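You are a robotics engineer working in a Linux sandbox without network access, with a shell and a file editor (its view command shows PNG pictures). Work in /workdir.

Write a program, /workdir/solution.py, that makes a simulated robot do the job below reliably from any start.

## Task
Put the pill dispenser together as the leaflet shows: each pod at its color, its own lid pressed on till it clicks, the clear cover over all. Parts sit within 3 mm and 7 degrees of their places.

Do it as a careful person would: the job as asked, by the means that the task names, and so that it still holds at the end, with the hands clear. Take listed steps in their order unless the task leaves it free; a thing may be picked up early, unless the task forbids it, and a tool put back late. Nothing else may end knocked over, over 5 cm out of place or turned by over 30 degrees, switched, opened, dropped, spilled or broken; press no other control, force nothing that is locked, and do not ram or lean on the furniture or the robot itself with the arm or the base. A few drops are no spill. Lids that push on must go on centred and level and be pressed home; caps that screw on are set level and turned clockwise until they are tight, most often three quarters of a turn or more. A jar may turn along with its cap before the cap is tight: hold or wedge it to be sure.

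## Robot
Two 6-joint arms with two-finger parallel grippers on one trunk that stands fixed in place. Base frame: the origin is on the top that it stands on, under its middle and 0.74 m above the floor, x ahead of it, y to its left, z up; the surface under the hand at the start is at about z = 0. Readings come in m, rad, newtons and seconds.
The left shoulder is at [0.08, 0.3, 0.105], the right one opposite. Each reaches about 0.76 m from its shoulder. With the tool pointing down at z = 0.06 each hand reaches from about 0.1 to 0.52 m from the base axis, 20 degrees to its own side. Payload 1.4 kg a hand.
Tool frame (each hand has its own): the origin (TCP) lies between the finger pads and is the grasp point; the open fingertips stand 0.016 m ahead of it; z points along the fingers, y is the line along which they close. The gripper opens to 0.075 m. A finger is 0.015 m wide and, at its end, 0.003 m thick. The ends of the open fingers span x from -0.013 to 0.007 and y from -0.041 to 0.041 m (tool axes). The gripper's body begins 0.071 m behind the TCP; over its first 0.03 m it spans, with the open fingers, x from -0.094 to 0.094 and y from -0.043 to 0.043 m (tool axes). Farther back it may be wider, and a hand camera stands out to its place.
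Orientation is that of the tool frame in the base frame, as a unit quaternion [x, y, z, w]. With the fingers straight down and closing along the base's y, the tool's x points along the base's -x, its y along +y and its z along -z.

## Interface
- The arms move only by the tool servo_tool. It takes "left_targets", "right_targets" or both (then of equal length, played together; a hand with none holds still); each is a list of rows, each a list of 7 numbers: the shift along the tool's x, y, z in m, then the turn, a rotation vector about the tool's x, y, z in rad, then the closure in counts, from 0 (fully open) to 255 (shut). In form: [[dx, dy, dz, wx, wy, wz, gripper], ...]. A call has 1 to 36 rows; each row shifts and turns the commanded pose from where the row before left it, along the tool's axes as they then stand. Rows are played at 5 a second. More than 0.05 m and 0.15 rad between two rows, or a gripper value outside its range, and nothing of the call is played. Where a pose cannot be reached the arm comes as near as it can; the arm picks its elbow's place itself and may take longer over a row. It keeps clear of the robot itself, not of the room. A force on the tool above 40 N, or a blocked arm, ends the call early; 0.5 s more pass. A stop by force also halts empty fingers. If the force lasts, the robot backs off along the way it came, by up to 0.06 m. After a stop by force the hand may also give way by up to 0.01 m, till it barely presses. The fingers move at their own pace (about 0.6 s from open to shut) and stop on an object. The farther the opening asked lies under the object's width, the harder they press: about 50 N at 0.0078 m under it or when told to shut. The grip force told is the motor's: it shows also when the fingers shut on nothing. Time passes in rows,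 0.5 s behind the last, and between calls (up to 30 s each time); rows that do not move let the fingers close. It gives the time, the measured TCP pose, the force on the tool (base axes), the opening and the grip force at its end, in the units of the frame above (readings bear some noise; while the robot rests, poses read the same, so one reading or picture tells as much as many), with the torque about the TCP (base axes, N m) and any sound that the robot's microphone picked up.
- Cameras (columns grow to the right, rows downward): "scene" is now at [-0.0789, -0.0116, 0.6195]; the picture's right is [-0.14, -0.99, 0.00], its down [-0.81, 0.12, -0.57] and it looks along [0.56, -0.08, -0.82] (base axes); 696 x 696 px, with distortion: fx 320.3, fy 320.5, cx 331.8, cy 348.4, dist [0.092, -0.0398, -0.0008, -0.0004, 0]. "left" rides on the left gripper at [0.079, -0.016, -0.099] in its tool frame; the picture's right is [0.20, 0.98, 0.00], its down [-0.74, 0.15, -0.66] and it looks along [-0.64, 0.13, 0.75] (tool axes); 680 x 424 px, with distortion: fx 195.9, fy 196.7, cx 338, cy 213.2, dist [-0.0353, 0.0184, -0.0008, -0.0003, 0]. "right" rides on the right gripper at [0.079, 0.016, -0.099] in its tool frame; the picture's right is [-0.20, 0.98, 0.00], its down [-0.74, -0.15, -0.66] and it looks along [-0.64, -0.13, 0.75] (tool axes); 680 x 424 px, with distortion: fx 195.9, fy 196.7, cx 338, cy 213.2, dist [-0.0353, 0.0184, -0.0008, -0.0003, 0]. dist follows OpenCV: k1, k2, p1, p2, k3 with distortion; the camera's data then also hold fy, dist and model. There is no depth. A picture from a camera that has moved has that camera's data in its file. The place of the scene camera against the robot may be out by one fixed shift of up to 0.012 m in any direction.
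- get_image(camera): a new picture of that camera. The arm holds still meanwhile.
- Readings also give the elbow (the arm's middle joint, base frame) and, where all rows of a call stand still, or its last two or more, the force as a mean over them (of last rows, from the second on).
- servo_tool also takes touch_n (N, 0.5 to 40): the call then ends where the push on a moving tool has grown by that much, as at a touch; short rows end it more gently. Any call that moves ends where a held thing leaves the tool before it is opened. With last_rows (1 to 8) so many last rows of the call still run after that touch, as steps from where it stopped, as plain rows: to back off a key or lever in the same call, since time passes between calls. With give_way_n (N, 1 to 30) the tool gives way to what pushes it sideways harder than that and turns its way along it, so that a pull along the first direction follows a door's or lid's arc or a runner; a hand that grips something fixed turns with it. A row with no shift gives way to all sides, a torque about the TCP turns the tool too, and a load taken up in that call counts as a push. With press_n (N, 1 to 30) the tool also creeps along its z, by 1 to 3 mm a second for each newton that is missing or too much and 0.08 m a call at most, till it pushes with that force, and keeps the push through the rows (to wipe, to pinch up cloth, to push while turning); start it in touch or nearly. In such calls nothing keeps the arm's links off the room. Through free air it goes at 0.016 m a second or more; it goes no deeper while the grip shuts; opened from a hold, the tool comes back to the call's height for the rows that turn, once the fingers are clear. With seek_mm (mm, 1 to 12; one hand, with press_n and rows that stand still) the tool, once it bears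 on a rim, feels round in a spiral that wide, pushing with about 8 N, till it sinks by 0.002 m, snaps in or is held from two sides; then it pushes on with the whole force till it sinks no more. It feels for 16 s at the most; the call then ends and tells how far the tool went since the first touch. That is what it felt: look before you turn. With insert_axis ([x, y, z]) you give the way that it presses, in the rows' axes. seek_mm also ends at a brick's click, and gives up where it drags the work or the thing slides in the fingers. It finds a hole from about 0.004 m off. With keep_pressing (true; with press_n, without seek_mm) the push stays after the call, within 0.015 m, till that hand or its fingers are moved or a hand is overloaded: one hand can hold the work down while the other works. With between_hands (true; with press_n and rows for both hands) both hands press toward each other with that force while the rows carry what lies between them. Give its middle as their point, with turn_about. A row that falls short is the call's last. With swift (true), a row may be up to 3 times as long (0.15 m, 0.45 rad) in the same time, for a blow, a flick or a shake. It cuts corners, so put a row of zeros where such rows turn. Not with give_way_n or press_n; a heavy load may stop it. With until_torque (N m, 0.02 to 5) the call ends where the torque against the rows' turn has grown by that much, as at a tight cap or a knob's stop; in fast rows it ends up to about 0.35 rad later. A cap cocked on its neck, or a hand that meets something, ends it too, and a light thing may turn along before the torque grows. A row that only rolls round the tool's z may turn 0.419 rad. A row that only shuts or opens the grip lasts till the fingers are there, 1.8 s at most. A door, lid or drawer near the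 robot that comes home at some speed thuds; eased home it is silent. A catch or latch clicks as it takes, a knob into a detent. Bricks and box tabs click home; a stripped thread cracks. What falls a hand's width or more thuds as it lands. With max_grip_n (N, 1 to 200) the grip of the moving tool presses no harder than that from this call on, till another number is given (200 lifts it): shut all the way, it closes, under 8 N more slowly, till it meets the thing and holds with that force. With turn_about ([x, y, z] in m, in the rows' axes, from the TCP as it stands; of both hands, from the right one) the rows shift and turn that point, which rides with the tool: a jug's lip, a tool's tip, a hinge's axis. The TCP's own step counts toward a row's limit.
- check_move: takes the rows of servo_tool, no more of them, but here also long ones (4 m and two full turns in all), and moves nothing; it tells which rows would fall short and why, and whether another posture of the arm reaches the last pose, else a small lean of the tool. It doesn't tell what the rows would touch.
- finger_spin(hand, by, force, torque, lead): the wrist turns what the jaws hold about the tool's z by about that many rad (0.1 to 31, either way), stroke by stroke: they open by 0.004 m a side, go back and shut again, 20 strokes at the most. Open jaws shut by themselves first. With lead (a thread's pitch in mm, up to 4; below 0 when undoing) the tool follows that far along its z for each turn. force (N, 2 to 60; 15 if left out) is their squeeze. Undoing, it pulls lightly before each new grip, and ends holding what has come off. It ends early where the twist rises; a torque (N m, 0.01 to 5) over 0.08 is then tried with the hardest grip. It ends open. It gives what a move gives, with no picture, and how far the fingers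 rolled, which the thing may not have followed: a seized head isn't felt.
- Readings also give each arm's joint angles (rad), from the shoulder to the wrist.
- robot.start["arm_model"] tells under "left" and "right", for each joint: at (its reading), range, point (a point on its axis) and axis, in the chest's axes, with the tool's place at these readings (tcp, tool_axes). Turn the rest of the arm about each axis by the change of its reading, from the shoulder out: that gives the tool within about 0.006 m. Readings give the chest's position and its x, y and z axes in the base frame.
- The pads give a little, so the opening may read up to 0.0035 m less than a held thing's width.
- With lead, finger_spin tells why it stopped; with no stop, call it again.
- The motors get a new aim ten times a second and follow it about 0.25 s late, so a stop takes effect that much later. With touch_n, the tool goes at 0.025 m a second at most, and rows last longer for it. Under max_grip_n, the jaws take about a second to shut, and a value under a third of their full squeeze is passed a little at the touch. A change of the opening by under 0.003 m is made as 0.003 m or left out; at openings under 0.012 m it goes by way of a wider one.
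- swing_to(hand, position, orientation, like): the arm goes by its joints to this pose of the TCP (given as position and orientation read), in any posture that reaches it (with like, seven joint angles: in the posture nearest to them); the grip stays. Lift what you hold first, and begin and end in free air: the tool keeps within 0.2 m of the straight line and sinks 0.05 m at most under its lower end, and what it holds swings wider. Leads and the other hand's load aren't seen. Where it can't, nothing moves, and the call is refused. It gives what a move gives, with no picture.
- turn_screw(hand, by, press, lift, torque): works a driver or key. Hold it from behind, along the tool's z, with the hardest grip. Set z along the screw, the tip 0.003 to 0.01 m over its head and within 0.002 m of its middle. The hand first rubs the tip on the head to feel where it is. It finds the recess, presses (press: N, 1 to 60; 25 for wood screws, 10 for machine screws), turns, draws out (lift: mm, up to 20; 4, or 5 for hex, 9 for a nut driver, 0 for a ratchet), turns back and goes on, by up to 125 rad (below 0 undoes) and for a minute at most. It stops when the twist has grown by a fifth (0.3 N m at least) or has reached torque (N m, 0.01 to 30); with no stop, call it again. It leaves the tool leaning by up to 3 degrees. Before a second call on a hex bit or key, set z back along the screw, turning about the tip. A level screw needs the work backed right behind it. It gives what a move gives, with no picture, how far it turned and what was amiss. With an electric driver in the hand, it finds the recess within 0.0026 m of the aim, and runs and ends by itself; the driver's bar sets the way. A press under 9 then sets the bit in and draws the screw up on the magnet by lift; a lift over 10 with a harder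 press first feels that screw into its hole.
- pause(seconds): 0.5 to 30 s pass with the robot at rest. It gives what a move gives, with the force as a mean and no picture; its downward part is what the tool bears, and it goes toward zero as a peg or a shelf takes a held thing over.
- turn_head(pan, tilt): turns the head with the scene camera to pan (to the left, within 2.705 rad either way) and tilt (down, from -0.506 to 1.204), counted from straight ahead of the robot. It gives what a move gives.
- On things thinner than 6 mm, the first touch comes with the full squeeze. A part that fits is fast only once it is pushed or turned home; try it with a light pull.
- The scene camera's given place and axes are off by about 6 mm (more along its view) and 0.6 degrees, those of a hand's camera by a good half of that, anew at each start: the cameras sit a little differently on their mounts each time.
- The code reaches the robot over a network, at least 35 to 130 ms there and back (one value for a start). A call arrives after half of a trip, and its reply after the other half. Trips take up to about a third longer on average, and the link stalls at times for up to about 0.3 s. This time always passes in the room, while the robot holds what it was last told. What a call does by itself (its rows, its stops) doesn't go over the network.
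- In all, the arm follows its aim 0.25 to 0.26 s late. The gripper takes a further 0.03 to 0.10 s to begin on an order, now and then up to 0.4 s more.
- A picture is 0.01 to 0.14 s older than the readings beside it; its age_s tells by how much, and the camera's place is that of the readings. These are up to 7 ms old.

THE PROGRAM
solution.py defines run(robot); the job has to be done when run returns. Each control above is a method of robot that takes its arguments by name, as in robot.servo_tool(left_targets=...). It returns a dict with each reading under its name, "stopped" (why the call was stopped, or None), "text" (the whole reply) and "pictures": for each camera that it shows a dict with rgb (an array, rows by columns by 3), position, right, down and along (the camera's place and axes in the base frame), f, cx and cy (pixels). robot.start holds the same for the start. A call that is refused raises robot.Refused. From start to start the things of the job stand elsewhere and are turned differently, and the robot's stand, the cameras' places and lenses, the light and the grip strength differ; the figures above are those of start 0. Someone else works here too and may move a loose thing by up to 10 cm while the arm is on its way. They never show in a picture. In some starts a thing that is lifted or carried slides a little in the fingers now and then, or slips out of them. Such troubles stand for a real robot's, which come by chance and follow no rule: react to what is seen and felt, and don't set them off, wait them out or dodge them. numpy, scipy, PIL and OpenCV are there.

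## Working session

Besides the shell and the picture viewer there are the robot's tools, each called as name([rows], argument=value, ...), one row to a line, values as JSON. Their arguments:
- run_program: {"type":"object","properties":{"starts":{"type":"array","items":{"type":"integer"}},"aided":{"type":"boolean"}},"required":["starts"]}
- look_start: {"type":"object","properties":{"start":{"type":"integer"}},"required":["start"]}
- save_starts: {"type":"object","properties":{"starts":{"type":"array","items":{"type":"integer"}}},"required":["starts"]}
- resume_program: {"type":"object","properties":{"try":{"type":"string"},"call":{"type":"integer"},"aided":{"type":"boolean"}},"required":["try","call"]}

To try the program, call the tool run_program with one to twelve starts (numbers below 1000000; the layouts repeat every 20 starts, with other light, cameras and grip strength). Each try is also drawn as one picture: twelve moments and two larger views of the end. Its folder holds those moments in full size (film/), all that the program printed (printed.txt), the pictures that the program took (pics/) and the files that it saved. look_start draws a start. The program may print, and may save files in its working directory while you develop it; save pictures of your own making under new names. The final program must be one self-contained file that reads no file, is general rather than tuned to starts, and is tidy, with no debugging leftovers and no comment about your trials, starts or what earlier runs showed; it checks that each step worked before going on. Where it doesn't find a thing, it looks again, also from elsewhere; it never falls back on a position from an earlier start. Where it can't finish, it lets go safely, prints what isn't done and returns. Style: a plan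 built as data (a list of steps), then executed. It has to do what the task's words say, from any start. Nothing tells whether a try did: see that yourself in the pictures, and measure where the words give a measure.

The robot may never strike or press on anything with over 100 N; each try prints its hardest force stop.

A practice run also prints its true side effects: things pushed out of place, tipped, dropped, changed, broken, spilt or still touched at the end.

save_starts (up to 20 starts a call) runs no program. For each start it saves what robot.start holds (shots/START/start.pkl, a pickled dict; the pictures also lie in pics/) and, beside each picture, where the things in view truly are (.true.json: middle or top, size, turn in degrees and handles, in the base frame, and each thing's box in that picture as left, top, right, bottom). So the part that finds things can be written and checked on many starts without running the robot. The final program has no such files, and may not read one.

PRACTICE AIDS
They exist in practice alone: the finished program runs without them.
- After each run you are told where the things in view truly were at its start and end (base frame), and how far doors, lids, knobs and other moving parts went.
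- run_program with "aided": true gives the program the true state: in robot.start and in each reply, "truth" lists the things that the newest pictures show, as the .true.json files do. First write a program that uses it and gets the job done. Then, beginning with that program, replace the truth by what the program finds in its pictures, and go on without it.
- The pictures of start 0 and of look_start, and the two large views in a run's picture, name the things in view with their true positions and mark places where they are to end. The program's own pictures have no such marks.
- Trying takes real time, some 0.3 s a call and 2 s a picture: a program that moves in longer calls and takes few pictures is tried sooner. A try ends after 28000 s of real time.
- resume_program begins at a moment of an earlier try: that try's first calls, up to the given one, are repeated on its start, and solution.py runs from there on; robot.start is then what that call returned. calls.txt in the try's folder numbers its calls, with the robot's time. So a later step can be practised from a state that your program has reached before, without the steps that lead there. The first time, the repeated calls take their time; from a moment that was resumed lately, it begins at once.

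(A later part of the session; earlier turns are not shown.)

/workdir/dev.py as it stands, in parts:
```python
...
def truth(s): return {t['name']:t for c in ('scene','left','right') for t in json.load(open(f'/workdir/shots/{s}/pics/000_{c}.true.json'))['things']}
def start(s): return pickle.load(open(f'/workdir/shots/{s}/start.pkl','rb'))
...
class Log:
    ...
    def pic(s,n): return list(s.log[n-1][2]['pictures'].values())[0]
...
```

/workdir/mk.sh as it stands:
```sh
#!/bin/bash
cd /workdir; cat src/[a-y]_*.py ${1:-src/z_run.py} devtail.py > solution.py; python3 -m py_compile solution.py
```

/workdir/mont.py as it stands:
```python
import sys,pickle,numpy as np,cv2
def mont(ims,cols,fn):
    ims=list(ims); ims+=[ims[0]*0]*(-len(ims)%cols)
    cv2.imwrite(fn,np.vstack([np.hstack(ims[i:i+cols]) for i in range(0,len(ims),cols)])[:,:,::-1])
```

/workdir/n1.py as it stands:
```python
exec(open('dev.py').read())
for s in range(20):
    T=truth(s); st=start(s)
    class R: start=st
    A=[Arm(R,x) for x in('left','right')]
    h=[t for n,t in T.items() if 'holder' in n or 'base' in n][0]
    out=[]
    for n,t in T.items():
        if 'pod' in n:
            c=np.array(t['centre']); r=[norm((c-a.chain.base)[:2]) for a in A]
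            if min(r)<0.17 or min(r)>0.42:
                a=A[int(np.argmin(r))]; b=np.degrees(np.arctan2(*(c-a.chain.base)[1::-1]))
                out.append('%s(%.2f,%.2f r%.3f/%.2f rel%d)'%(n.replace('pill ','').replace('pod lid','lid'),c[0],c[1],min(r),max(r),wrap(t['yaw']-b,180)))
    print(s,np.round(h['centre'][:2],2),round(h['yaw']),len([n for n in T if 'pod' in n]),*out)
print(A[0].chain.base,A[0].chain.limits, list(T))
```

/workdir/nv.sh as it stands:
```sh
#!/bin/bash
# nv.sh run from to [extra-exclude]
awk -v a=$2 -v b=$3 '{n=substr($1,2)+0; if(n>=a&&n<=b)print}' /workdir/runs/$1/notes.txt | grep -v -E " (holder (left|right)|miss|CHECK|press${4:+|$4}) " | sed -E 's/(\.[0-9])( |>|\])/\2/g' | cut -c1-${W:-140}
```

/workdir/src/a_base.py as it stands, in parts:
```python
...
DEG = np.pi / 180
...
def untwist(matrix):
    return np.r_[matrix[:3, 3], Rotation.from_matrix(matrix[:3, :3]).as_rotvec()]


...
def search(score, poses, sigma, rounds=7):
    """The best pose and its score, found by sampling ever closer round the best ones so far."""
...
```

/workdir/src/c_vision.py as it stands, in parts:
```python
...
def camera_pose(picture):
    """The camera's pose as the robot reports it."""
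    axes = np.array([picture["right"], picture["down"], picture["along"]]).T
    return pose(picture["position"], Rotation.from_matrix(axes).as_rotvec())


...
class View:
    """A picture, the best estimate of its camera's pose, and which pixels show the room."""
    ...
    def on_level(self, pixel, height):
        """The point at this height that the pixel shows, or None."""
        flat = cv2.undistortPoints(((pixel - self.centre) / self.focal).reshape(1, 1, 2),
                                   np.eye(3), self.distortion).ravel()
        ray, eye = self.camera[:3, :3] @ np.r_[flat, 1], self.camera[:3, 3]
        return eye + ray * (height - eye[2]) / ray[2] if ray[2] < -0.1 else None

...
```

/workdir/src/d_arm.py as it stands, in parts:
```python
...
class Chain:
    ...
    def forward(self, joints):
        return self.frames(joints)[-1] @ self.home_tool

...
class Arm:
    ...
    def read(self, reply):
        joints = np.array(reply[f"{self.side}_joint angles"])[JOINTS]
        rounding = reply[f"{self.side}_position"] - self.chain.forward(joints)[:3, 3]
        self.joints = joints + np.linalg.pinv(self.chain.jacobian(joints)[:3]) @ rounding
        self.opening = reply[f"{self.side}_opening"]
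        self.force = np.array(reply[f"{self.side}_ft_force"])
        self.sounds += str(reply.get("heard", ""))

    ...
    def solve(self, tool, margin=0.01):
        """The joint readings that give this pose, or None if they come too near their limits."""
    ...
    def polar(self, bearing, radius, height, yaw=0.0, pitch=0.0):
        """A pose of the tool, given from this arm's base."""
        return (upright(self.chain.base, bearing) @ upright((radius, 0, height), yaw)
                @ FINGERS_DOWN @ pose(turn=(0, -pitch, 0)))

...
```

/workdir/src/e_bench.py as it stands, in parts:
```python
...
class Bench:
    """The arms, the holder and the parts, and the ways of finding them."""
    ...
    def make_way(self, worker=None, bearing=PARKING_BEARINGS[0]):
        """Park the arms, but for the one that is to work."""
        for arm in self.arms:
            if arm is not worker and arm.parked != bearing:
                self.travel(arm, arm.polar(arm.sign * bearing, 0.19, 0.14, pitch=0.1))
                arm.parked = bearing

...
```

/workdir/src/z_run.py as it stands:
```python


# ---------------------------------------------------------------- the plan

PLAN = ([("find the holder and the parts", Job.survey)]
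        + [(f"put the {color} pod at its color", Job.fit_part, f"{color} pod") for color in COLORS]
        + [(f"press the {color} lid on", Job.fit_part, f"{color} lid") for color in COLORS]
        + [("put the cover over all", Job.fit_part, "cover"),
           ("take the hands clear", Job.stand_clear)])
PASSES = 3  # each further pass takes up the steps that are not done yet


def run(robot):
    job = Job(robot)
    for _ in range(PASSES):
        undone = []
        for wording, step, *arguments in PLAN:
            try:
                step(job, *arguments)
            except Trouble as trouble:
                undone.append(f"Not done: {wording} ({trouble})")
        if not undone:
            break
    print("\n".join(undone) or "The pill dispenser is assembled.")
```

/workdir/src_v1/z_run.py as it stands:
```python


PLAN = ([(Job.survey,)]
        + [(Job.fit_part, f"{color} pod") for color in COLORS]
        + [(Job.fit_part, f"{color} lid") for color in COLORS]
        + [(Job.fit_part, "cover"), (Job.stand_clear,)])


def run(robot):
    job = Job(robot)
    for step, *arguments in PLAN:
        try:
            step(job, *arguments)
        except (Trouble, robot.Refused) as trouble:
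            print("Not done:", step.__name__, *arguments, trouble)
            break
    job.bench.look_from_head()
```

View /workdir/shots/10/pics/000_scene.png

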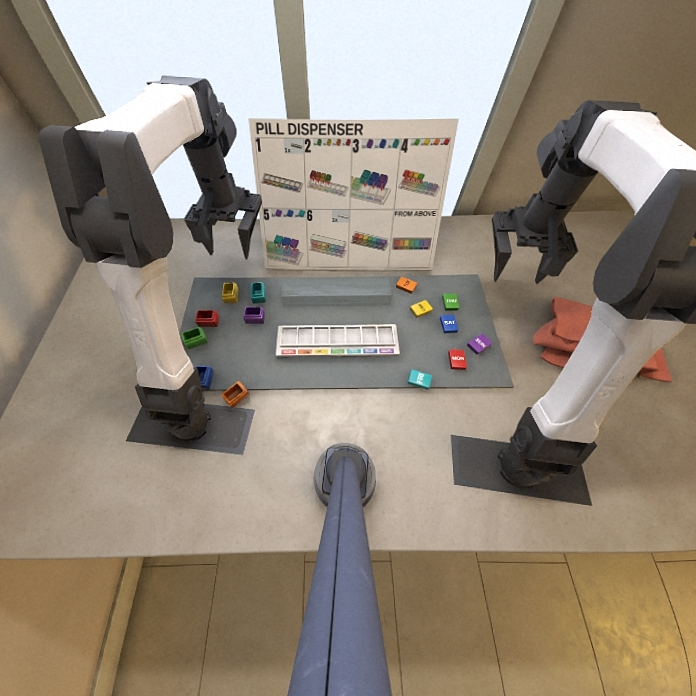

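```bash
cd /workdir && sed -i "s/    h=\[t for n,t in T.items() if 'holder' in n or 'base' in n\]\[0\]/    h=([t for n,t in T.items() if 'holder' in n or 'base' in n]+[dict(centre=[0,0],yaw=0)])[0]/" n1.py && python3 n1.py; grep CHECK runs/013_start10/notes.txt | sed -n 1,40p | cut -c1-170
```

```text
0 [ 0.34 -0.04] -86 15 blue pod(0.21,0.23 r0.166/0.55 rel-36)
1 [0 0] 0 15 yellow pod(0.50,0.17 r0.460/0.64 rel-82) teal pod(0.47,0.11 r0.448/0.58 rel51) red lid(0.22,-0.28 r0.161/0.61 rel69) teal lid(0.13,-0.17 r0.151/0.47 rel23)
2 [ 0.32 -0.07] -78 15 orange lid(0.49,-0.22 r0.433/0.67 rel-83) green lid(0.53,-0.28 r0.465/0.75 rel-13)
3 [0 0] 0 15 teal pod(0.48,0.08 r0.476/0.57 rel-6) teal lid(0.21,-0.22 r0.168/0.55 rel-53)
4 [0 0] 0 15 teal pod(0.43,0.06 r0.438/0.52 rel-15) teal lid(0.19,-0.22 r0.153/0.54 rel-42)
5 [0 0] 0 14 blue pod(0.20,0.21 r0.161/0.53 rel38) orange lid(0.51,-0.17 r0.469/0.65 rel69) green lid(0.52,-0.23 r0.467/0.71 rel7)
6 [0 0] 0 14 blue pod(0.11,0.17 r0.139/0.47 rel16) orange lid(0.47,-0.16 r0.428/0.62 rel85)
7 [0 0] 0 14 orange pod(0.12,0.18 r0.129/0.49 rel48) blue pod(0.17,0.28 r0.112/0.59 rel12) teal lid(0.10,-0.15 r0.152/0.45 rel-76)
8 [0 0] 0 14 orange pod(0.17,0.41 r0.151/0.71 rel-66) yellow pod(0.40,0.55 r0.423/0.91 rel-42) green lid(0.42,-0.01 r0.463/0.47 rel-46)
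9 [0 0] 0 14 blue pod(0.16,0.29 r0.099/0.60 rel-19)
10 [0 0] 0 14 orange pod(0.12,0.23 r0.094/0.53 rel-81) blue pod(0.15,0.30 r0.089/0.61 rel-88) orange lid(0.45,-0.10 r0.439/0.56 rel-49)
11 [0 0] 0 15 blue pod(0.16,0.25 r0.115/0.56 rel-52) red lid(0.21,-0.29 r0.147/0.60 rel75) teal lid(0.14,-0.22 r0.110/0.53 rel-38)
12 [0 0] 0 15
13 [0 0] 0 14 orange lid(0.46,-0.15 r0.428/0.61 rel86)
14 [0 0] 0 14 yellow pod(0.46,0.14 r0.429/0.59 rel-74) teal pod(0.41,0.07 r0.422/0.51 rel16) red lid(0.19,-0.31 r0.133/0.63 rel74) teal lid(0.17,-0.24 r0.128/0.55 rel23)
15 [0 0] 0 14 red lid(0.20,-0.34 r0.148/0.65 rel-78) teal lid(0.12,-0.18 r0.131/0.49 rel-3)
16 [ 0.33 -0.14] -77 15 teal pod(0.41,0.07 r0.421/0.51 rel-38) orange lid(0.52,-0.27 r0.460/0.73 rel-43) green lid(0.51,-0.35 r0.456/0.79 rel-68)
17 [0 0] 0 14 blue pod(0.17,0.19 r0.161/0.50 rel-53) orange lid(0.51,-0.18 r0.467/0.66 rel-87) green lid(0.54,-0.24 r0.485/0.72 rel-7)
18 [0 0] 0 15
19 [0 0] 0 14 blue pod(0.17,0.27 r0.112/0.58 rel-6) teal lid(0.18,-0.19 r0.160/0.51 rel-12)
[0.06 0.3  0.  ] [[-2.58  3.02]
 [-1.54  2.06]
 [ 0.03  3.05]
 [-1.54  1.54]
 [ 0.03  3.11]
 [-2.06  2.06]] ['red pill pod', 'orange pill pod', 'yellow pill pod', 'green pill pod', 'teal pill pod', 'blue pill pod', 'purple pill pod', 'dispenser cover', 'red pod lid', 'orange pod lid', 'yellow pod lid', 'green pod lid', 'teal pod lid', 'blue pod lid', 'purple pod lid', 'pill dispenser leaflet']
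#84 CHECK left hand would fall short: row 12, 13, 14, 15, 16, 17, 18 (row 12: the arm would meet the robot's body; short by 0.008 m and 0.03
#85 CHECK left hand would fall short: row 12, 13, 14, 15, 16, 17, 18 (row 12: the arm would meet the robot's body; short by 0.006 m and 0.17
#86 CHECK left hand would fall short: row 12, 13, 14, 15, 16, 17, 18 (row 12: the arm would meet the robot's body; short by 0.008 m and 0.03
#87 CHECK left hand would fall short: row 12, 13, 14, 15, 16, 17, 18 (row 12: the arm would meet the robot's body; short by 0.006 m and 0.15
#88 CHECK left hand would fall short: row 12, 13, 14, 15, 16, 17, 18 (row 12: the arm would meet the robot's body; short by 0.004 m and 0.01
#89 CHECK left hand would fall short: row 12, 13, 14, 15, 16, 17, 18 (row 12: the arm would meet the robot's body; short by 0.009 m and 0.05
#90 CHECK left hand would fall short: row 12, 13, 14, 15, 16, 17, 18 (row 12: the arm would meet the robot's body; short by 0.007 m and 0.17
#91 CHECK left hand would fall short: row 12, 13, 14, 15, 16, 17, 18 (row 12: the arm would meet the robot's body; short by 0.006 m and 0.15
#92 CHECK left hand would fall short: row 12, 13, 14, 15, 16, 17, 18 (row 12: the arm would meet the robot's body; short by 0.011 m and 0.05
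#93 CHECK left hand would fall short: row 15, 16, 17, 18, 19, 20, 21 (row 15: the arm would meet the robot's body; short by 0.008 m and 0.19
#94 CHECK left hand would fall short: row 13, 14, 15, 16, 17, 18 (row 13: the arm would meet the robot's body; short by 0.014 m and 0.0 rad;
#95 CHECK left hand would fall short: row 12, 13, 14, 15, 16, 17, 18 (row 12: the arm would meet the robot's body; short by 0.012 m and 0.07
#96 CHECK left hand would fall short: row 12, 13, 14, 15, 16, 17, 18 (row 12: the arm would meet the robot's body; short by 0.008 m and 0.20
#97 CHECK left hand would fall short: row 15, 17, 18 (row 15: the arm would meet the robot's body; short by 0.009 m and 0.0 rad; no clear po
#98 CHECK left hand would fall short: row 12, 13, 14, 15, 16, 17, 18 (row 12: the arm would meet the robot's body; short by 0.006 m and 0.17
#99 CHECK left hand would fall short: row 12, 13, 14, 15, 16, 17, 18 (row 12: the arm would meet the robot's body; short by 0.008 m and 0.03
#100 CHECK left hand would fall short: row 15, 16, 17, 18 (row 15: the arm would meet the robot's body; short by 0.008 m and 0.0 rad; no clea
#101 CHECK left hand would fall short: row 12, 13, 14, 15, 16, 17, 18 (row 12: the arm would meet the robot's body; short by 0.006 m and 0.15
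#102 CHECK left hand would fall short: row 12, 13, 14, 15, 16, 17, 18 (row 12: the arm would meet the robot's body; short by 0.008 m and 0.03
#103 CHECK left hand would fall short: row 15, 16, 17, 18 (row 15: the arm would meet the robot's body; short by 0.011 m and 0.0 rad; no clea
#104 CHECK left hand would fall short: row 12, 13, 14, 15, 16, 17, 18 (row 12: the arm would meet the robot's body; short by 0.007 m and 0.17
#105 CHECK left hand would fall short: row 12, 13, 14, 15, 16, 17, 18 (row 12: the arm would meet the robot's body; short by 0.004 m and 0.01
#106 CHECK left hand would fall short: row 15, 16, 17, 18 (row 15: the arm would meet the robot's body; short by 0.01 m and 0.0 rad; no clear
#107 CHECK left hand would fall short: row 12, 13, 14, 15, 16, 17, 18 (row 12: the arm would meet the robot's body; short by 0.006 m and 0.15
#108 CHECK left hand would fall short: row 12, 13, 14, 15, 16, 17, 18 (row 12: the arm would meet the robot's body; short by 0.009 m and 0.05
#109 CHECK left hand would fall short: row 18, 19, 20, 21 (row 18: the arm would meet the robot's body; short by 0.009 m and 0.0 rad; no clea
#110 CHECK left hand would fall short: row 12, 13, 14, 15, 16, 17, 18 (row 12: the arm would meet the robot's body; short by 0.011 m and 0.05
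#111 CHECK left hand would fall short: row 15, 16, 17, 18, 19, 20, 21 (row 15: the arm would meet the robot's body; short by 0.008 m and 0.19
#112 CHECK left hand would fall short: row 12, 13, 14, 15 (row 12: the arm would meet the robot's body; short by 0.011 m and 0.0 rad; another
#113 CHECK left hand would fall short: row 12, 13, 14, 15, 16, 17, 18 (row 12: the arm would meet the robot's body; short by 0.008 m and 0.20
#114 CHECK left hand would fall short: row 13, 14, 15, 16, 17, 18 (row 13: the arm would meet the robot's body; short by 0.014 m and 0.0 rad;
#115 CHECK left hand would fall short: row 18, 19, 20, 21 (row 18: the arm would meet the robot's body; short by 0.01 m and 0.0 rad; no clear
#116 CHECK left hand would fall short: row 12, 13, 14, 15, 16, 17, 18 (row 12: the arm would meet the robot's body; short by 0.012 m and 0.07
#117 CHECK left hand would fall short: row 17, 18, 19, 20, 21 (row 17: the arm would meet the robot's body; short by 0.005 m and 0.0 rad; no 
#118 CHECK left hand would fall short: row 12, 13, 14, 15 (row 12: the arm would meet the robot's body; short by 0.011 m and 0.0 rad; another
#119 CHECK left hand would fall short: row 12, 13, 14, 15, 16, 17, 18 (row 12: the arm would meet the robot's body; short by 0.011 m and 0.29
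#120 CHECK left hand would fall short: row 13, 14, 15, 16, 17, 18 (row 13: the arm would meet the robot's body; short by 0.014 m and 0.0 rad;
#122 CHECK right hand would fall short: row 18, 19, 20, 21, 22, 23, 24 (row 18: the arm would meet the other arm; short by 0.011 m and 0.017 
#123 CHECK left hand would fall short: row 17, 18, 19, 20, 21 (row 17: the arm would meet the robot's body; short by 0.011 m and 0.0 rad; no 
#124 CHECK right hand would fall short: row 18, 19, 20, 21, 22, 23, 24 (row 18: the arm would meet the other arm; short by 0.011 m and 0.017 
```

```bash
cd /workdir && cat > exp7.py <<'E'

import re, pickle
_LIMIT=3000
def run(robot):
    b=Bench(robot); b.make_way(); out=[]
    for arm in b.arms[:1]:
      for z in (0.016,):
        for bearing in (-80,-45,0,40):
            for yaw in (-45,-30,-15,0,15,30,45):
                for pitch in (-1.0,-0.85,-0.72,-0.6,-0.45,-0.3,-0.15,0):
                    rs=np.arange(0.17,0.06,-0.005)
                    P=[arm.chain.forward(arm.aim)]+[arm.polar(bearing*DEG,r,z,yaw*DEG,pitch) for r in rs]
                    rows=[[*map(float,untwist(inv(a)@c)),80] for a,c in zip(P,P[1:])]
                    t=robot.check_move(**{arm.side+'_targets':rows})['text']
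                    out.append((arm.side,z,bearing,yaw,pitch,t,[arm.solve(p) is not None for p in P[1:]]))
    arm=b.arms[0]
    for z in (0.03,0.05,0.07,0.1):
        for bearing in (-45,0):
            for yaw in (-45,0,45):
                for pitch in (-0.85,-0.6,-0.3,0):
                    rs=np.arange(0.17,0.06,-0.005)
                    P=[arm.chain.forward(arm.aim)]+[arm.polar(bearing*DEG,r,z,yaw*DEG,pitch) for r in rs]
                    rows=[[*map(float,untwist(inv(a)@c)),80] for a,c in zip(P,P[1:])]
                    t=robot.check_move(**{arm.side+'_targets':rows})['text']
                    out.append((arm.side,z,bearing,yaw,pitch,t,[arm.solve(p) is not None for p in P[1:]]))
    pickle.dump(out,open('reach.pkl','wb'))
E
./mk.sh exp7.py
```

```text
(no output)
```

run_program(starts=[10], aided=true)

```text
start 10: the program ran to its end; ended at 30 s after 322 calls; force stops 0; side effects: none; picture: runs/014_start10/film.png
truly, at the start (base frame, m): red pill pod middle [0.29, 0.341, 0.019], turned -172.0 degrees; orange pill pod middle [0.122, 0.23, 0.017], turned 50.0 degrees; yellow pill pod middle [0.368, 0.312, 0.019], turned -79.0 degrees; green pill pod middle [0.237, 0.352, 0.019], turned 34.0 degrees; teal pill pod middle [0.377, 0.248, 0.019], turned -76.0 degrees; blue pill pod middle [0.149, 0.305, 0.019], turned -85.0 degrees; purple pill pod middle [0.313, 0.241, 0.019], turned 7.0 degrees; dispenser cover middle [0.398, 0.064, 0.025], turned -82.0 degrees; red pod lid middle [0.259, -0.208, 0.011], turned -85.0 degrees; orange pod lid middle [0.451, -0.101, 0.011], turned -23.0 degrees; yellow pod lid middle [0.383, -0.135, 0.011], turned -147.0 degrees; green pod lid middle [0.411, -0.202, 0.011], turned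 -82.0 degrees; teal pod lid middle [0.203, -0.131, 0.011], turned -12.0 degrees; blue pod lid middle [0.348, -0.196, 0.011], turned -79.0 degrees; purple pod lid middle [0.303, -0.257, 0.011], turned -138.0 degrees; coral towel middle [0.346, -0.484, 0.021], its own corners [[0.29, -0.378, 0.005], [0.267, -0.49, 0.006], [0.263, -0.61, 0.007], [0.324, -0.392, 0.042]], 29% lying open
truly, at the end (base frame, m): red pill pod middle [0.29, 0.341, 0.019], turned -172.0 degrees; orange pill pod middle [0.122, 0.23, 0.017], turned 50.0 degrees; yellow pill pod middle [0.368, 0.312, 0.019], turned -79.0 degrees; green pill pod middle [0.237, 0.352, 0.019], turned 34.0 degrees; teal pill pod middle [0.377, 0.248, 0.019], turned -76.0 degrees; blue pill pod middle [0.149, 0.305, 0.019], turned -85.0 degrees; purple pill pod middle [0.313, 0.241, 0.019], turned 7.0 degrees; dispenser cover middle [0.398, 0.064, 0.025], turned -82.0 degrees; red pod lid middle [0.259, -0.208, 0.011], turned -85.0 degrees; orange pod lid middle [0.451, -0.101, 0.011], turned -23.0 degrees; yellow pod lid middle [0.383, -0.135, 0.011], turned -147.0 degrees; green pod lid middle [0.411, -0.202, 0.011], turned -82.0 degrees; teal pod lid middle [0.203, -0.131, 0.011], turned -12.0 degrees; blue pod lid middle [0.348, -0.196, 0.011], turned -79.0 degrees; purple pod lid middle [0.303, -0.257, 0.011], turned -138.0 degrees; coral towel middle [0.346, -0.484, 0.021], its own corners [[0.29, -0.378, 0.005], [0.267, -0.49, 0.006], [0.263, -0.61, 0.007], [0.324, -0.392, 0.042]], 29% lying open
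```

```bash
cd /workdir && cat > n2.py <<'E'
import pickle,re,numpy as np,collections
o=pickle.load(open('runs/014_start10/reach.pkl','rb')); rs=np.arange(0.17,0.06,-0.005)
D=collections.OrderedDict()
for side,z,b,y,p,t,ok in o:
    m=re.search(r'short: row ([\d, ]+)',t); bad=set(int(x)-1 for x in m[1].split(',')) if m else set()
    good=[r for i,r in enumerate(rs) if i not in bad]; mine=[r for r,k in zip(rs,ok) if k]
    D.setdefault((z,b,y),[]).append('%3d/%-3d'%(min(good)*1e3+.5 if good else 999,min(mine)*1e3+.5 if mine else 999))
for k,v in D.items():
    if k[1] in(-45,0) or k[2] in (0,45): print(k,*v)
print(o[20][5][:600])
E
python3 n2.py
```

```text
(0.016, -80, 0) 999/60  999/60  999/60  999/60  999/60  999/60  999/60  999/60 
(0.016, -80, 45)  75/60   75/60  105/60  110/60  115/60  120/60  125/60  130/60 
(0.016, -45, -45) 120/60  120/60  120/60  125/60  125/60  130/60  999/60  999/60 
(0.016, -45, -30) 105/60  110/60  110/60  115/60  120/60  135/60  999/60  999/60 
(0.016, -45, -15)  95/60   95/60  100/60  100/60  120/60  135/60  999/60  999/60 
(0.016, -45, 0)  80/60   85/60   90/60   95/60  110/60  130/60  145/60  999/60 
(0.016, -45, 15)  70/60   75/60   75/60   85/60   95/60  105/60  120/60  135/60 
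(0.016, -45, 30)  60/60   65/60   65/60   70/60   75/60   80/60   90/60  105/60 
(0.016, -45, 45)  60/60   60/60   60/60   60/60   60/60   70/60   85/60   95/60 
(0.016, 0, -45)  70/60   85/60   95/60  105/60  115/60  125/60  125/60  125/60 
(0.016, 0, -30)  65/60   80/60   90/60  100/60  120/60  135/60  145/60  155/60 
(0.016, 0, -15)  65/60   75/60   90/60  100/60  120/60  135/60  150/60  165/60 
(0.016, 0, 0)  60/60   70/60   85/60   95/60  110/60  130/60  145/60  165/60 
(0.016, 0, 15)  60/60   65/60   75/60   85/60   95/60  110/60  120/60  135/60 
(0.016, 0, 30)  60/60   60/60   65/60   70/60   75/60   80/60   90/60  110/60 
(0.016, 0, 45)  60/60   65/60   65/60   70/60   70/60   70/60   85/60  100/60 
(0.016, 40, 0)  75/60   80/60   85/60   95/60  110/60  130/60  145/60  165/60 
(0.016, 40, 45) 110/60  110/60  115/60  115/60  120/60  120/60  125/60  125/60 
(0.03, -45, -45) 120/60  125/60  125/60  999/60 
(0.03, -45, 0) 100/60  100/60  125/60  999/60 
(0.03, -45, 45)  70/60   65/60   75/60  100/60 
(0.03, 0, -45)  85/60  100/60  120/60  115/60 
(0.03, 0, 0)  70/60   90/60  125/60  160/60 
(0.03, 0, 45)  75/60   70/60   75/60  100/60 
(0.05, -45, -45) 120/60  125/60  125/60  125/60 
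(0.05, -45, 0) 110/60  105/60  115/60  150/60 
(0.05, -45, 45)  80/60   80/60   85/60  100/60 
(0.05, 0, -45)  85/60   95/60  110/60  115/60 
(0.05, 0, 0)  75/60   90/60  115/60  155/60 
(0.05, 0, 45)  85/60   80/60   85/60  100/60 
(0.07, -45, -45) 120/60  120/60  120/60  120/60 
(0.07, -45, 0) 105/60  100/60  105/60  135/60 
(0.07, -45, 45)  85/60   85/60   90/60  100/60 
(0.07, 0, -45)  85/60   90/60   90/60  100/60 
(0.07, 0, 0)  75/60   85/60  105/60  135/60 
(0.07, 0, 45)  85/60   85/60   95/60  100/60 
(0.1, -45, -45) 999/999 100/90  100/60  100/60 
(0.1, -45, 0) 999/999 999/999  85/60  105/60 
(0.1, -45, 45) 999/999 100/90  100/60  100/60 
(0.1, 0, -45) 999/999 100/90  100/60  100/60 
(0.1, 0, 0) 999/999 999/999  85/60  105/60 
(0.1, 0, 45) 999/999 100/90  100/60  100/60 
left hand would fall short: row 1, 2, 3, 4, 5, 6, 7, 8, 9, 10, 11, 12, 13, 14, 15, 16, 17, 18, 19, 20, 21, 22, 23 (row 1: the arm would meet the robot's body; short by 0.215 m and 1.501 rad; no clear posture reaches the last pose from here)
```

```bash
cd /workdir && grep -h -B1 "REPLY servo" runs/01[0-3]_*/notes.txt | grep -v snap | grep -B1 "REPLY" | grep -v "^--" | sed -E 's/(\.[0-9])( |>|\])/\2/g' | cut -c1-210 | grep -v thud | head -60; python3 - <<'E'
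exec(open('/workdir/dev.py').read())
for a,b in ((0,20),(2,22),(5,25)):
    L=Log(f'011_start{b}'); T=truth(a)
    for t in L.start['truth'][:2]: print(b,t['name'],t['centre'],T[t['name']]['centre'])
E
```

```text
#407 press 8 [-0 -2 -0] [-5 -8 30] 
#408 REPLY servo_tool stopped in row 3 (right hand): the force on the tool passed its limit at 44 N (the readings are from after the stop); the commanded pose is now the measured one None []
#315 held 0.701 <0 -0 -0 -0 0 -0> T[245, -291, 3] -56 0
#317 REPLY servo_tool stopped in row 4 (right hand): the held thing left the tool; the commanded pose is now the measured one None []
#97 CHECK right hand would fall short: row 24 (row 24: the arm would meet the other arm; short by 0.032 m and 0 rad; no clear posture reaches the last pose from here; it does with the tool turned by [-0.122, 0.
#127 EXC blue pod Trouble('the right arm cannot reach [ 0.28 -0.06  0.11]')
#136 held 0.907 <-0 0 -0 -0 -0 -0> T[330, 192, 12] -75 0
#3 REPLY servo_tool None None ["left hand out of reach, approached as far as the arm can: row 3 (row 3: the arm would meet the robot's body; short by 0.008 m and 0 rad)"]
#5 REPLY servo_tool None None ['left hand out of reach, approached as far as the arm can: row 4 (row 4: joint 4 at its end (1 is at the shoulder); short by 0.012 m and 0 rad)']
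#456 sight green pod 0.555 <220 50 23 67 -64 -66> ASKEW
#457 REPLY servo_tool None None ["left hand out of reach, approached as far as the arm can: row 4 (row 4: the arm would meet the robot's body; short by 0.004 m and 0 rad)"]
#639 sight blue pod 0.804 <140 306 5 0 0 96> 
#640 REPLY servo_tool None None ["left hand out of reach, approached as far as the arm can: row 4 (row 4: the arm would meet the robot's body; short by 0.006 m and 0 rad)"]
#241 held 0.829 <0 -0 -0 0 -0 -0> T[244, 227, 11] -3 0
#243 REPLY servo_tool stopped in row 20 (left hand): the held thing left the tool; the commanded pose is now the measured one None []
#345 TROUBLE teal pod the fingers did not close on it squarely
#347 REPLY servo_tool stopped in row 7 (right hand): the force on the tool passed its limit at 47 N (the readings are from after the stop); the commanded pose is now the measured one None []
#390 gripped 27 <-0 -0 -0 -0 -0 -0>
#392 REPLY servo_tool stopped in row 6 (right hand): the force on the tool passed its limit at 50 N (the readings are from after the stop); the commanded pose is now the measured one None []
#392 TROUBLE teal pod stopped in row 6 (right hand): the force on the tool passed its limit at 50 N (the readings are from after the stop); the commanded pose is now the measured one
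#394 REPLY servo_tool stopped in row 6 (right hand): the force on the tool passed its limit at 49 N (the readings are from after the stop); the commanded pose is now the measured one None []
#531 gripped 41 <-1 -0 -0 -0 0 0>
#533 REPLY servo_tool stopped in row 9 (left hand): the force on the tool passed its limit at 48 N (the readings are from after the stop); the commanded pose is now the measured one None []
#533 TROUBLE teal pod stopped in row 9 (left hand): the force on the tool passed its limit at 48 N (the readings are from after the stop); the commanded pose is now the measured one
#535 REPLY servo_tool stopped in row 6 (left hand): the force on the tool passed its limit at 44 N (the readings are from after the stop); the commanded pose is now the measured one None []
#931 miss <-1 -0 29 -0 3 0> T[192, -198, 62] 119 0
#932 REPLY servo_tool stopped in row 8 (right hand): the force on the tool passed its limit at 47 N (the readings are from after the stop); the commanded pose is now the measured one None []
#954 miss <-0 -3 31 0 2 0> T[188, -200, 62] 118 1
#955 REPLY servo_tool stopped in row 8 (right hand): the force on the tool passed its limit at 48 N (the readings are from after the stop); the commanded pose is now the measured one None []
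#1000 holder right 0.722 241 <8 -1 1 -0 -1 -0>
#1001 REPLY servo_tool None None ["right hand out of reach, approached as far as the arm can: row 17 (row 17: the arm would meet the robot's body; short by 0.002 m and 0.052 rad)"]
#1003 holder right 0.716 239 <5 -1 1 -0 -1 -0>
#1004 REPLY servo_tool None None ["right hand out of reach, approached as far as the arm can: row 18 (row 18: the arm would meet the robot's body; short by 0.004 m and 0.122 rad)"]
#1006 holder right 0.715 238 <4 -1 1 -0 -1 -0>
#1007 REPLY servo_tool None None ["right hand out of reach, approached as far as the arm can: row 18 (row 18: the arm would meet the robot's body; short by 0.004 m and 0.122 rad)"]
#1009 holder right 0.737 246 <5 -1 1 -0 -1 -0>
#1010 REPLY servo_tool None None ["right hand out of reach, approached as far as the arm can: row 18 (row 18: the arm would meet the robot's body; short by 0.004 m and 0.122 rad)"]
#1012 holder right 0.721 238 <4 -1 1 -0 -1 -0>
#1013 REPLY servo_tool None None ["right hand out of reach, approached as far as the arm can: row 18 (row 18: the arm would meet the robot's body; short by 0.004 m and 0.122 rad)"]
#1184 hunt yellow lid [231 -3 13] 0 None T[109, -55, 40] 118 176
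#1187 REPLY servo_tool stopped in row 17 (right hand): the arm was blocked (forearm on the robot's body); the commanded pose is now the measured one None ["right hand out of reach, approached as far as the arm 
#1191 hunt yellow lid [231 -3 13] 0 None T[109, -55, 40] 118 176
#1194 REPLY servo_tool stopped in row 18 (right hand): the arm was blocked (forearm on the robot's body); the commanded pose is now the measured one None ["right hand out of reach, approached as far as the arm 
#1198 hunt yellow lid [231 -3 13] 0 None T[109, -55, 40] 118 176
#1201 REPLY servo_tool stopped in row 18 (right hand): the arm was blocked (forearm on the robot's body); the commanded pose is now the measured one None ["right hand out of reach, approached as far as the arm 
#1205 hunt yellow lid [231 -3 13] 0 None T[109, -55, 40] 118 176
#1208 REPLY servo_tool None None ["right hand out of reach, approached as far as the arm can: row 17 (row 17: the arm would meet the robot's body; short by 0.007 m and 0.017 rad)"]
#1228 sight green lid 0.331 <435 -376 6 3 0 4> ASKEW
#1229 REPLY servo_tool stopped in row 2 (right hand): the force on the tool passed its limit at 45 N (the readings are from after the stop); the commanded pose is now the measured one None []
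#1363 sight blue lid 0.384 <90 -164 6 169 -56 -3> ASKEW
#1364 REPLY servo_tool None None ["left hand out of reach, approached as far as the arm can: row 1 (row 1: the arm would meet the robot's body; short by 0.006 m and 0 rad)"]
#1374 gripped 29 <-0 -2 0 1 0 -0>
#1377 REPLY servo_tool stopped in row 1 (right hand): the held thing left the tool; the commanded pose is now the measured one None []
20 red pill pod [0.357, 0.209, 0.014] [0.357, 0.209, 0.02]
20 orange pill pod [0.133, 0.107, 0.008] [0.133, 0.107, 0.014]
22 red pill pod [0.32, 0.212, 0.016] [0.32, 0.212, 0.013]
22 orange pill pod [0.189, 0.034, 0.016] [0.189, 0.034, 0.013]
25 red pill pod [0.33, 0.261, 0.012] [0.33, 0.261, 0.011]
25 orange pill pod [0.097, 0.073, 0.006] [0.097, 0.073, 0.005]
```

```bash
cd /workdir && ./nv.sh 013_start4 320 400; echo; ./nv.sh 013_start4 505 600
```

```text
#321 plan teal pod right 0 0.042 0.061 0.109 <150 -129 -1 -0 -0 128>
#323 sight teal pod 0.747 <325 -150 5 -9 -2 99> ASKEW
#325 sight teal pod 0.726 <325 -151 3 -10 -1 99> ASKEW
#326 at grasp <-0 0 -1 0 0 0> [-0 0 1]
#327 gripped 48 <0 -0 -1 -0 0 0>
#330 set down 12 16.4
#335 plan teal pod right 0 0.042 0.061 0 direct
#337 sight teal pod 0.743 <176 -134 10 0 0 123> 
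#339 plan teal pod right 0 0.042 0.061 0 direct
#341 sight teal pod 0.71 <176 -136 10 0 0 123> 
#343 sight teal pod 0.743 <177 -135 11 0 0 122> 
#344 at grasp <0 -0 -0 0 0 0> [-0 -0 1]
#345 gripped 44 <1 -0 -0 -0 -0 0>
#345 TROUBLE teal pod the fingers did not close on it squarely
#347 REPLY servo_tool stopped in row 7 (right hand): the force on the tool passed its limit at 47 N (the readings are from after the stop); 
#354 hunt teal pod [151 -143 36] 0.445 <119 -166 1 8 -85 20> T[94, -168, 6] -161 90
#358 plan teal pod left 0 0.042 0.061 0 <160 -102 13 -8 -89 -8>
#360 sight teal pod 0.594 <120 -163 4 10 -88 15> ASKEW
#362 sight teal pod 0.586 <120 -164 7 10 -89 15> ASKEW
#363 at grasp <0 -0 -3 -0 0 -0> [-0 0 0]
#364 gripped 41 <-2 -0 -1 -0 -0 0>
#367 set down 12 31.4
#375 plan teal pod right 0 0.042 0.061 0 <160 -102 13 -8 -89 -8>
#377 sight teal pod 0.0113 <144 -88 13 -7 -89 -7> ASKEW
#377 TROUBLE teal pod it is no longer where it was
#381 hunt teal pod [160 -102 13] 0.629 <155 -82 55 14 -98 35> T[132, -88, 52] 120 90
#384 plan teal pod right 0 0.028 0.047 0 <158 -92 13 24 -87 24>
#386 sight teal pod 0.492 <154 -82 55 14 -94 35> ASKEW
#388 sight teal pod 0.462 <154 -81 54 15 -94 35> ASKEW
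#389 at grasp <-0 1 -0 -1 0 -0> [1 -1 2]
#390 gripped 27 <-0 -0 -0 -0 -0 -0>
#392 REPLY servo_tool stopped in row 6 (right hand): the force on the tool passed its limit at 50 N (the readings are from after the stop); 
#392 TROUBLE teal pod stopped in row 6 (right hand): the force on the tool passed its limit at 50 N (the readings are from after the stop); 
#394 REPLY servo_tool stopped in row 6 (right hand): the force on the tool passed its limit at 49 N (the readings are from after the stop); 

#523 plan teal pod left 0 0.042 0.061 0 <146 -99 -1 0 0 93>
#525 sight teal pod 0.778 <75 -189 -7 -0 1 93> ASKEW
#527 sight teal pod 0.793 <73 -186 -4 -2 0 95> ASKEW
#529 sight teal pod 0.86 <73 -186 -3 -1 1 94> ASKEW
#530 at grasp <-0 -0 -2 0 0 -0> [0 0 2]
#531 gripped 41 <-1 -0 -0 -0 0 0>
#533 REPLY servo_tool stopped in row 9 (left hand): the force on the tool passed its limit at 48 N (the readings are from after the stop); t
#533 TROUBLE teal pod stopped in row 9 (left hand): the force on the tool passed its limit at 48 N (the readings are from after the stop); t
#535 REPLY servo_tool stopped in row 6 (left hand): the force on the tool passed its limit at 44 N (the readings are from after the stop); t
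#541 plan blue pod right 0 0.042 0.061 0 direct
#543 sight blue pod 0.55 <160 77 -3 0 0 34> 
#545 sight blue pod 0.644 <165 80 -4 -0 -8 32> ASKEW
#547 sight blue pod 0.685 <166 80 -6 -0 -8 33> ASKEW
#550 plan blue pod left 0 0.03 0.049 0 <134 19 -1 -0 -0 33>
#552 sight blue pod 0.76 <165 80 -6 -1 -7 32> ASKEW
#554 sight blue pod 0.704 <164 79 -6 -1 -7 32> ASKEW
#555 at grasp <4 0 -2 -0 1 -0> [0 0 2]
#556 gripped 29 <-0 -4 -1 -1 0 -0>
#564 set down -8 7.2
#570 plan blue pod right 0 0.042 0.061 0 direct
#572 sight blue pod 0.657 <137 30 -10 0 0 33> 
#574 sight blue pod 0.741 <138 30 -9 0 0 33> 
#575 at grasp <0 0 0 -0 0 0> [-0 0 1]
#576 gripped 41 <0 -0 0 -0 -0 -0>
#577 held 0.831 <0 -0 -0 -0 0 0> T[128, 31, 5] -147 0
#581 TROUBLE blue pod DROPPED
#589 hunt blue pod [327 -181 49] 0.866 <328 -181 -3 -1 -8 88> T[314, -185, 11] -92 0
#591 plan blue pod right 0.32 0.042 0.061 3.22 <258 -299 -1 -0 -0 88>
#593 sight blue pod 0.841 <327 -180 -4 -0 -2 87> ASKEW
#595 sight blue pod 0.882 <327 -179 -3 0 -1 88> ASKEW
#596 at grasp <-0 -0 -1 -0 0 0> [1 0 2]
#597 gripped 41 <1 -0 -0 -0 -0 0>
```

```bash
cd /workdir && cat > tv.py <<'E'
# tv.py run name from to : truth trace of a thing + tool
exec(open('dev.py').read())
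L=Log(sys.argv[1]); last=None
for n in range(int(sys.argv[3]),int(sys.argv[4])+1):
    nm,k,o=L.log[n-1]
    if nm=='servo_tool':
        s='left' if 'left_targets' in k else 'right'
        if len(sys.argv)>5: print(n,s,len(k[s+'_targets']),np.round(np.array(o[s+'_position'])*1e3),np.round(o[s+'_ft_force']),round(o[s+'_opening']*1e3),o.get('heard',''))
    for t in o.get('truth',[]):
        if sys.argv[2] in t['name']:
            c=(tuple(round(x*1e3) for x in t['centre']),t.get('yaw'),t.get('tilt'))
            if c!=last: print('   ',n,t['name'],c)
            last=c
E
python3 tv.py 013_start4 'teal pill' 326 368 1; python3 tv.py 013_start4 'teal pill' 529 536 1;  python3 - <<'E'
exec(open('/workdir/dev.py').read())
L=Log('013_start4')
print({t['name'] for _,_,o in L.log for t in o.get('truth',[]) if 'pod' not in t['name']})
ims=[L.pic(n)['rgb'] for n in (325,343,529,595)]
cv2.imwrite('/workdir/v/a.png',np.vstack([np.hstack(ims[:2]),np.hstack(ims[2:])])[...,::-1])
E
```

```text
326 right 5 [ 315. -160.   28.] [-0.  0.  1.] 61 
    326 teal pill pod ((313, -148, 23), 96.0, 0)
327 right 3 [ 315. -160.   28.] [-2. -0.  2.] 49 
    327 teal pill pod ((312, -148, 23), 96.0, 0)
328 right 3 [ 318. -160.   44.] [ 1.  1. -5.] 49 
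    328 teal pill pod ((315, -148, 38), 97.0, 6)
329 right 11 [ 166. -154.   40.] [10. -6.  4.] 49 
    329 teal pill pod ((165, -138, 36), 121.0, 2)
330 right 4 [ 165. -153.   34.] [ 9. -7. 16.] 49 
    330 teal pill pod ((165, -137, 32), 121.0, 1)
331 right 3 [ 168. -154.   33.] [ 1. -1. -2.] 49 
    331 teal pill pod ((164, -139, 29), 121.0, 4)
332 right 3 [ 168. -153.   34.] [-1. -3. -1.] 63 
    332 teal pill pod ((165, -138, 27), 121.0, 4)
333 right 6 [ 170. -152.   73.] [ 1. -1. -2.] 63 
336 right 30 [ 146. -150.   71.] [0. 0. 2.] 63 
340 right 6 [ 170. -155.   82.] [ 1. -0.  2.] 63 
342 right 4 [ 169. -157.   62.] [-0.  0.  2.] 63 
344 right 5 [ 170. -156.   36.] [-1. -0.  2.] 63 
345 right 3 [ 169. -156.   36.] [1. 4. 7.] 44 
    345 teal pill pod ((164, -138, 28), 121.0, 4)
346 right 3 [ 169. -156.   36.] [2. 2. 6.] 44 
347 right 7 [ 145. -162.   62.] [-2.  1. 12.] 41 
    347 teal pill pod ((139, -141, 53), 121.0, 3)
348 right 2 [ 145. -162.   63.] [-2. -2.  2.] 41 
349 right 3 [ 144. -162.   62.] [-0. -2. -0.] 55 
    349 teal pill pod ((94, -168, 6), -161.0, 90)
350 right 6 [ 145. -161.  102.] [-1. -1. -2.] 55 
351 right 22 [ 144. -149.   96.] [1. 2. 1.] 75 
353 right 21 [ 147. -156.   94.] [ 0. -2. -2.] 75 
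356 right 26 [ 206. -400.  137.] [ 0.  0. -2.] 75 
359 left 29 [  92. -166.   69.] [ 0. -3.  1.] 61 
361 left 4 [  96. -163.   45.] [ 1. -8.  0.] 61 
363 left 4 [  95. -165.   27.] [-0.  0.  0.] 61 
364 left 3 [  94. -166.   26.] [ 0. -4.  4.] 41 
    364 teal pill pod ((94, -169, 6), 96.0, 90)
365 left 3 [  95. -168.   44.] [-1.  4. -2.] 41 
    365 teal pill pod ((94, -172, 24), 100.0, 90)
366 left 9 [129. -88.  68.] [ 2.  5. 27.] 41 
    366 teal pill pod ((130, -91, 53), -7.0, 88)
367 left 4 [129. -87.  63.] [ 3.  3. 31.] 41 
    367 teal pill pod ((130, -91, 53), 13.0, 88)
368 left 2 [129. -88.  70.] [ 0.  2. 13.] 41 
    368 teal pill pod ((130, -91, 53), 12.0, 88)
    529 teal pill pod ((65, -179, 5), 92.0, 0)
530 left 5 [  61. -171.   26.] [0. 0. 2.] 61 
531 left 3 [  60. -171.   25.] [-0.  6.  1.] 41 
    531 teal pill pod ((61, -180, 5), 94.0, 0)
532 left 3 [  60. -172.   41.] [-1. -0. -3.] 41 
    532 teal pill pod ((61, -181, 20), 94.0, 0)
533 left 9 [135. -85.  72.] [-1.  3.  0.] 41 
    533 teal pill pod ((137, -95, 54), 93.0, 7)
534 left 3 [135. -85.  72.] [-1.  3.  1.] 41 
    534 teal pill pod ((137, -94, 54), 93.0, 7)
535 left 6 [133. -88.  71.] [-0.  0.  7.] 41 
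    535 teal pill pod ((135, -98, 53), 93.0, 5)
536 left 2 [133. -88.  72.] [ 0. -1.  1.] 41 
{'pill dispenser leaflet', 'coral towel', 'dispenser cover'}
```

View /workdir/v/a.png

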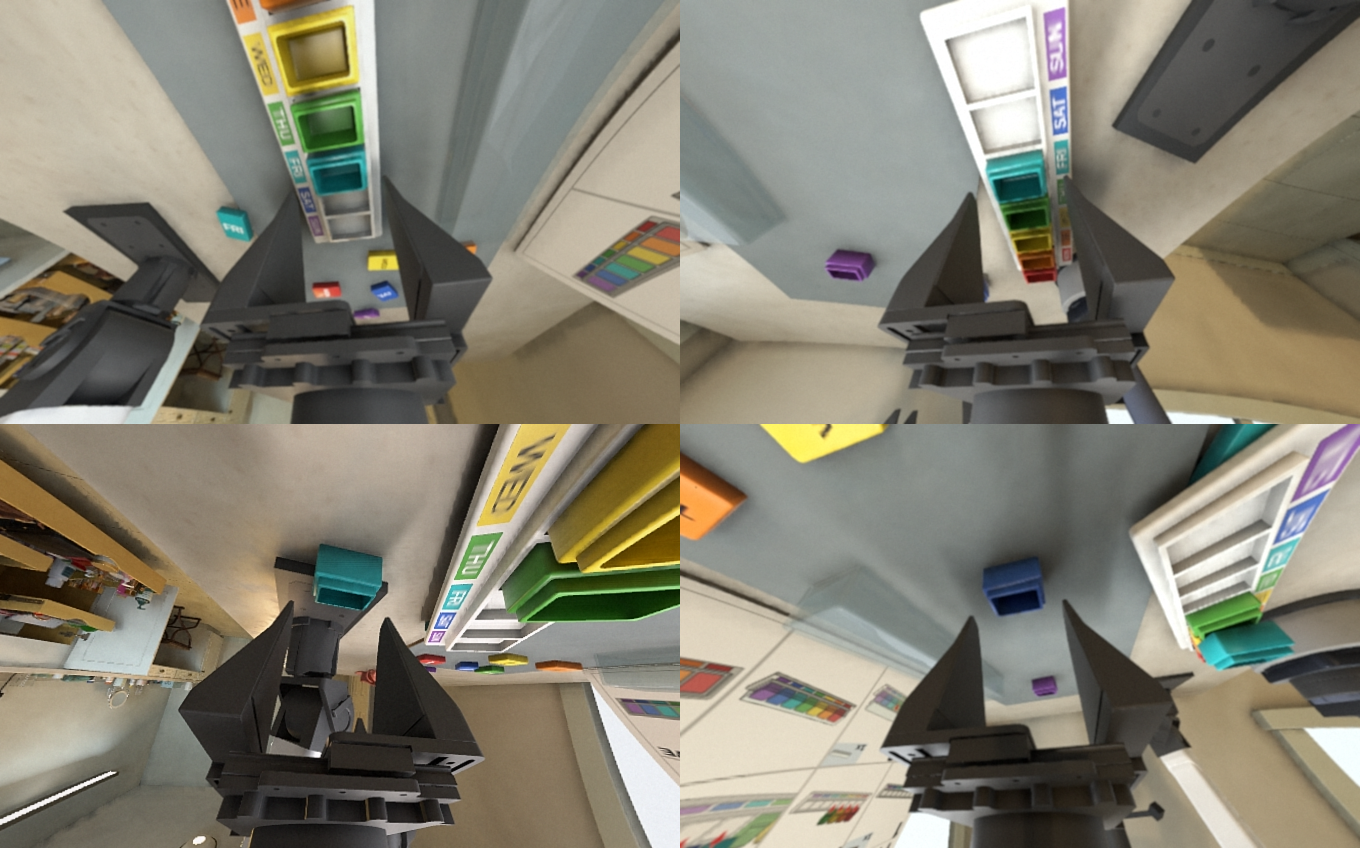

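```bash
cd /workdir && python3 - <<'E'
exec(open('/workdir/dev.py').read())
p=start(10)['pictures']['scene']; v=View(p,camera_pose(p))
for px in ((345,443),(315,474),(376,474),(345,505),(254,409),(243,453),(127,440),(452,436),(454,484),(590,503),(206,425),(165,425)): print(px,v.on_level(np.array(px,float),0.005).round(3))
E
```

```text
(345, 443) [0.07 0.01 0.01]
(315, 474) [0.01 0.05 0.01]
(376, 474) [ 0.02 -0.06  0.01]
(345, 505) [-0.03 -0.01  0.01]
(254, 409) [0.11 0.19 0.01]
(243, 453) [0.03 0.19 0.01]
(127, 440) [0.03 0.4  0.01]
(452, 436) [ 0.11 -0.19  0.01]
(454, 484) [ 0.03 -0.19  0.01]
(590, 503) [ 0.03 -0.41  0.01]
(206, 425) [0.07 0.27 0.01]
(165, 425) [0.06 0.35 0.01]
```

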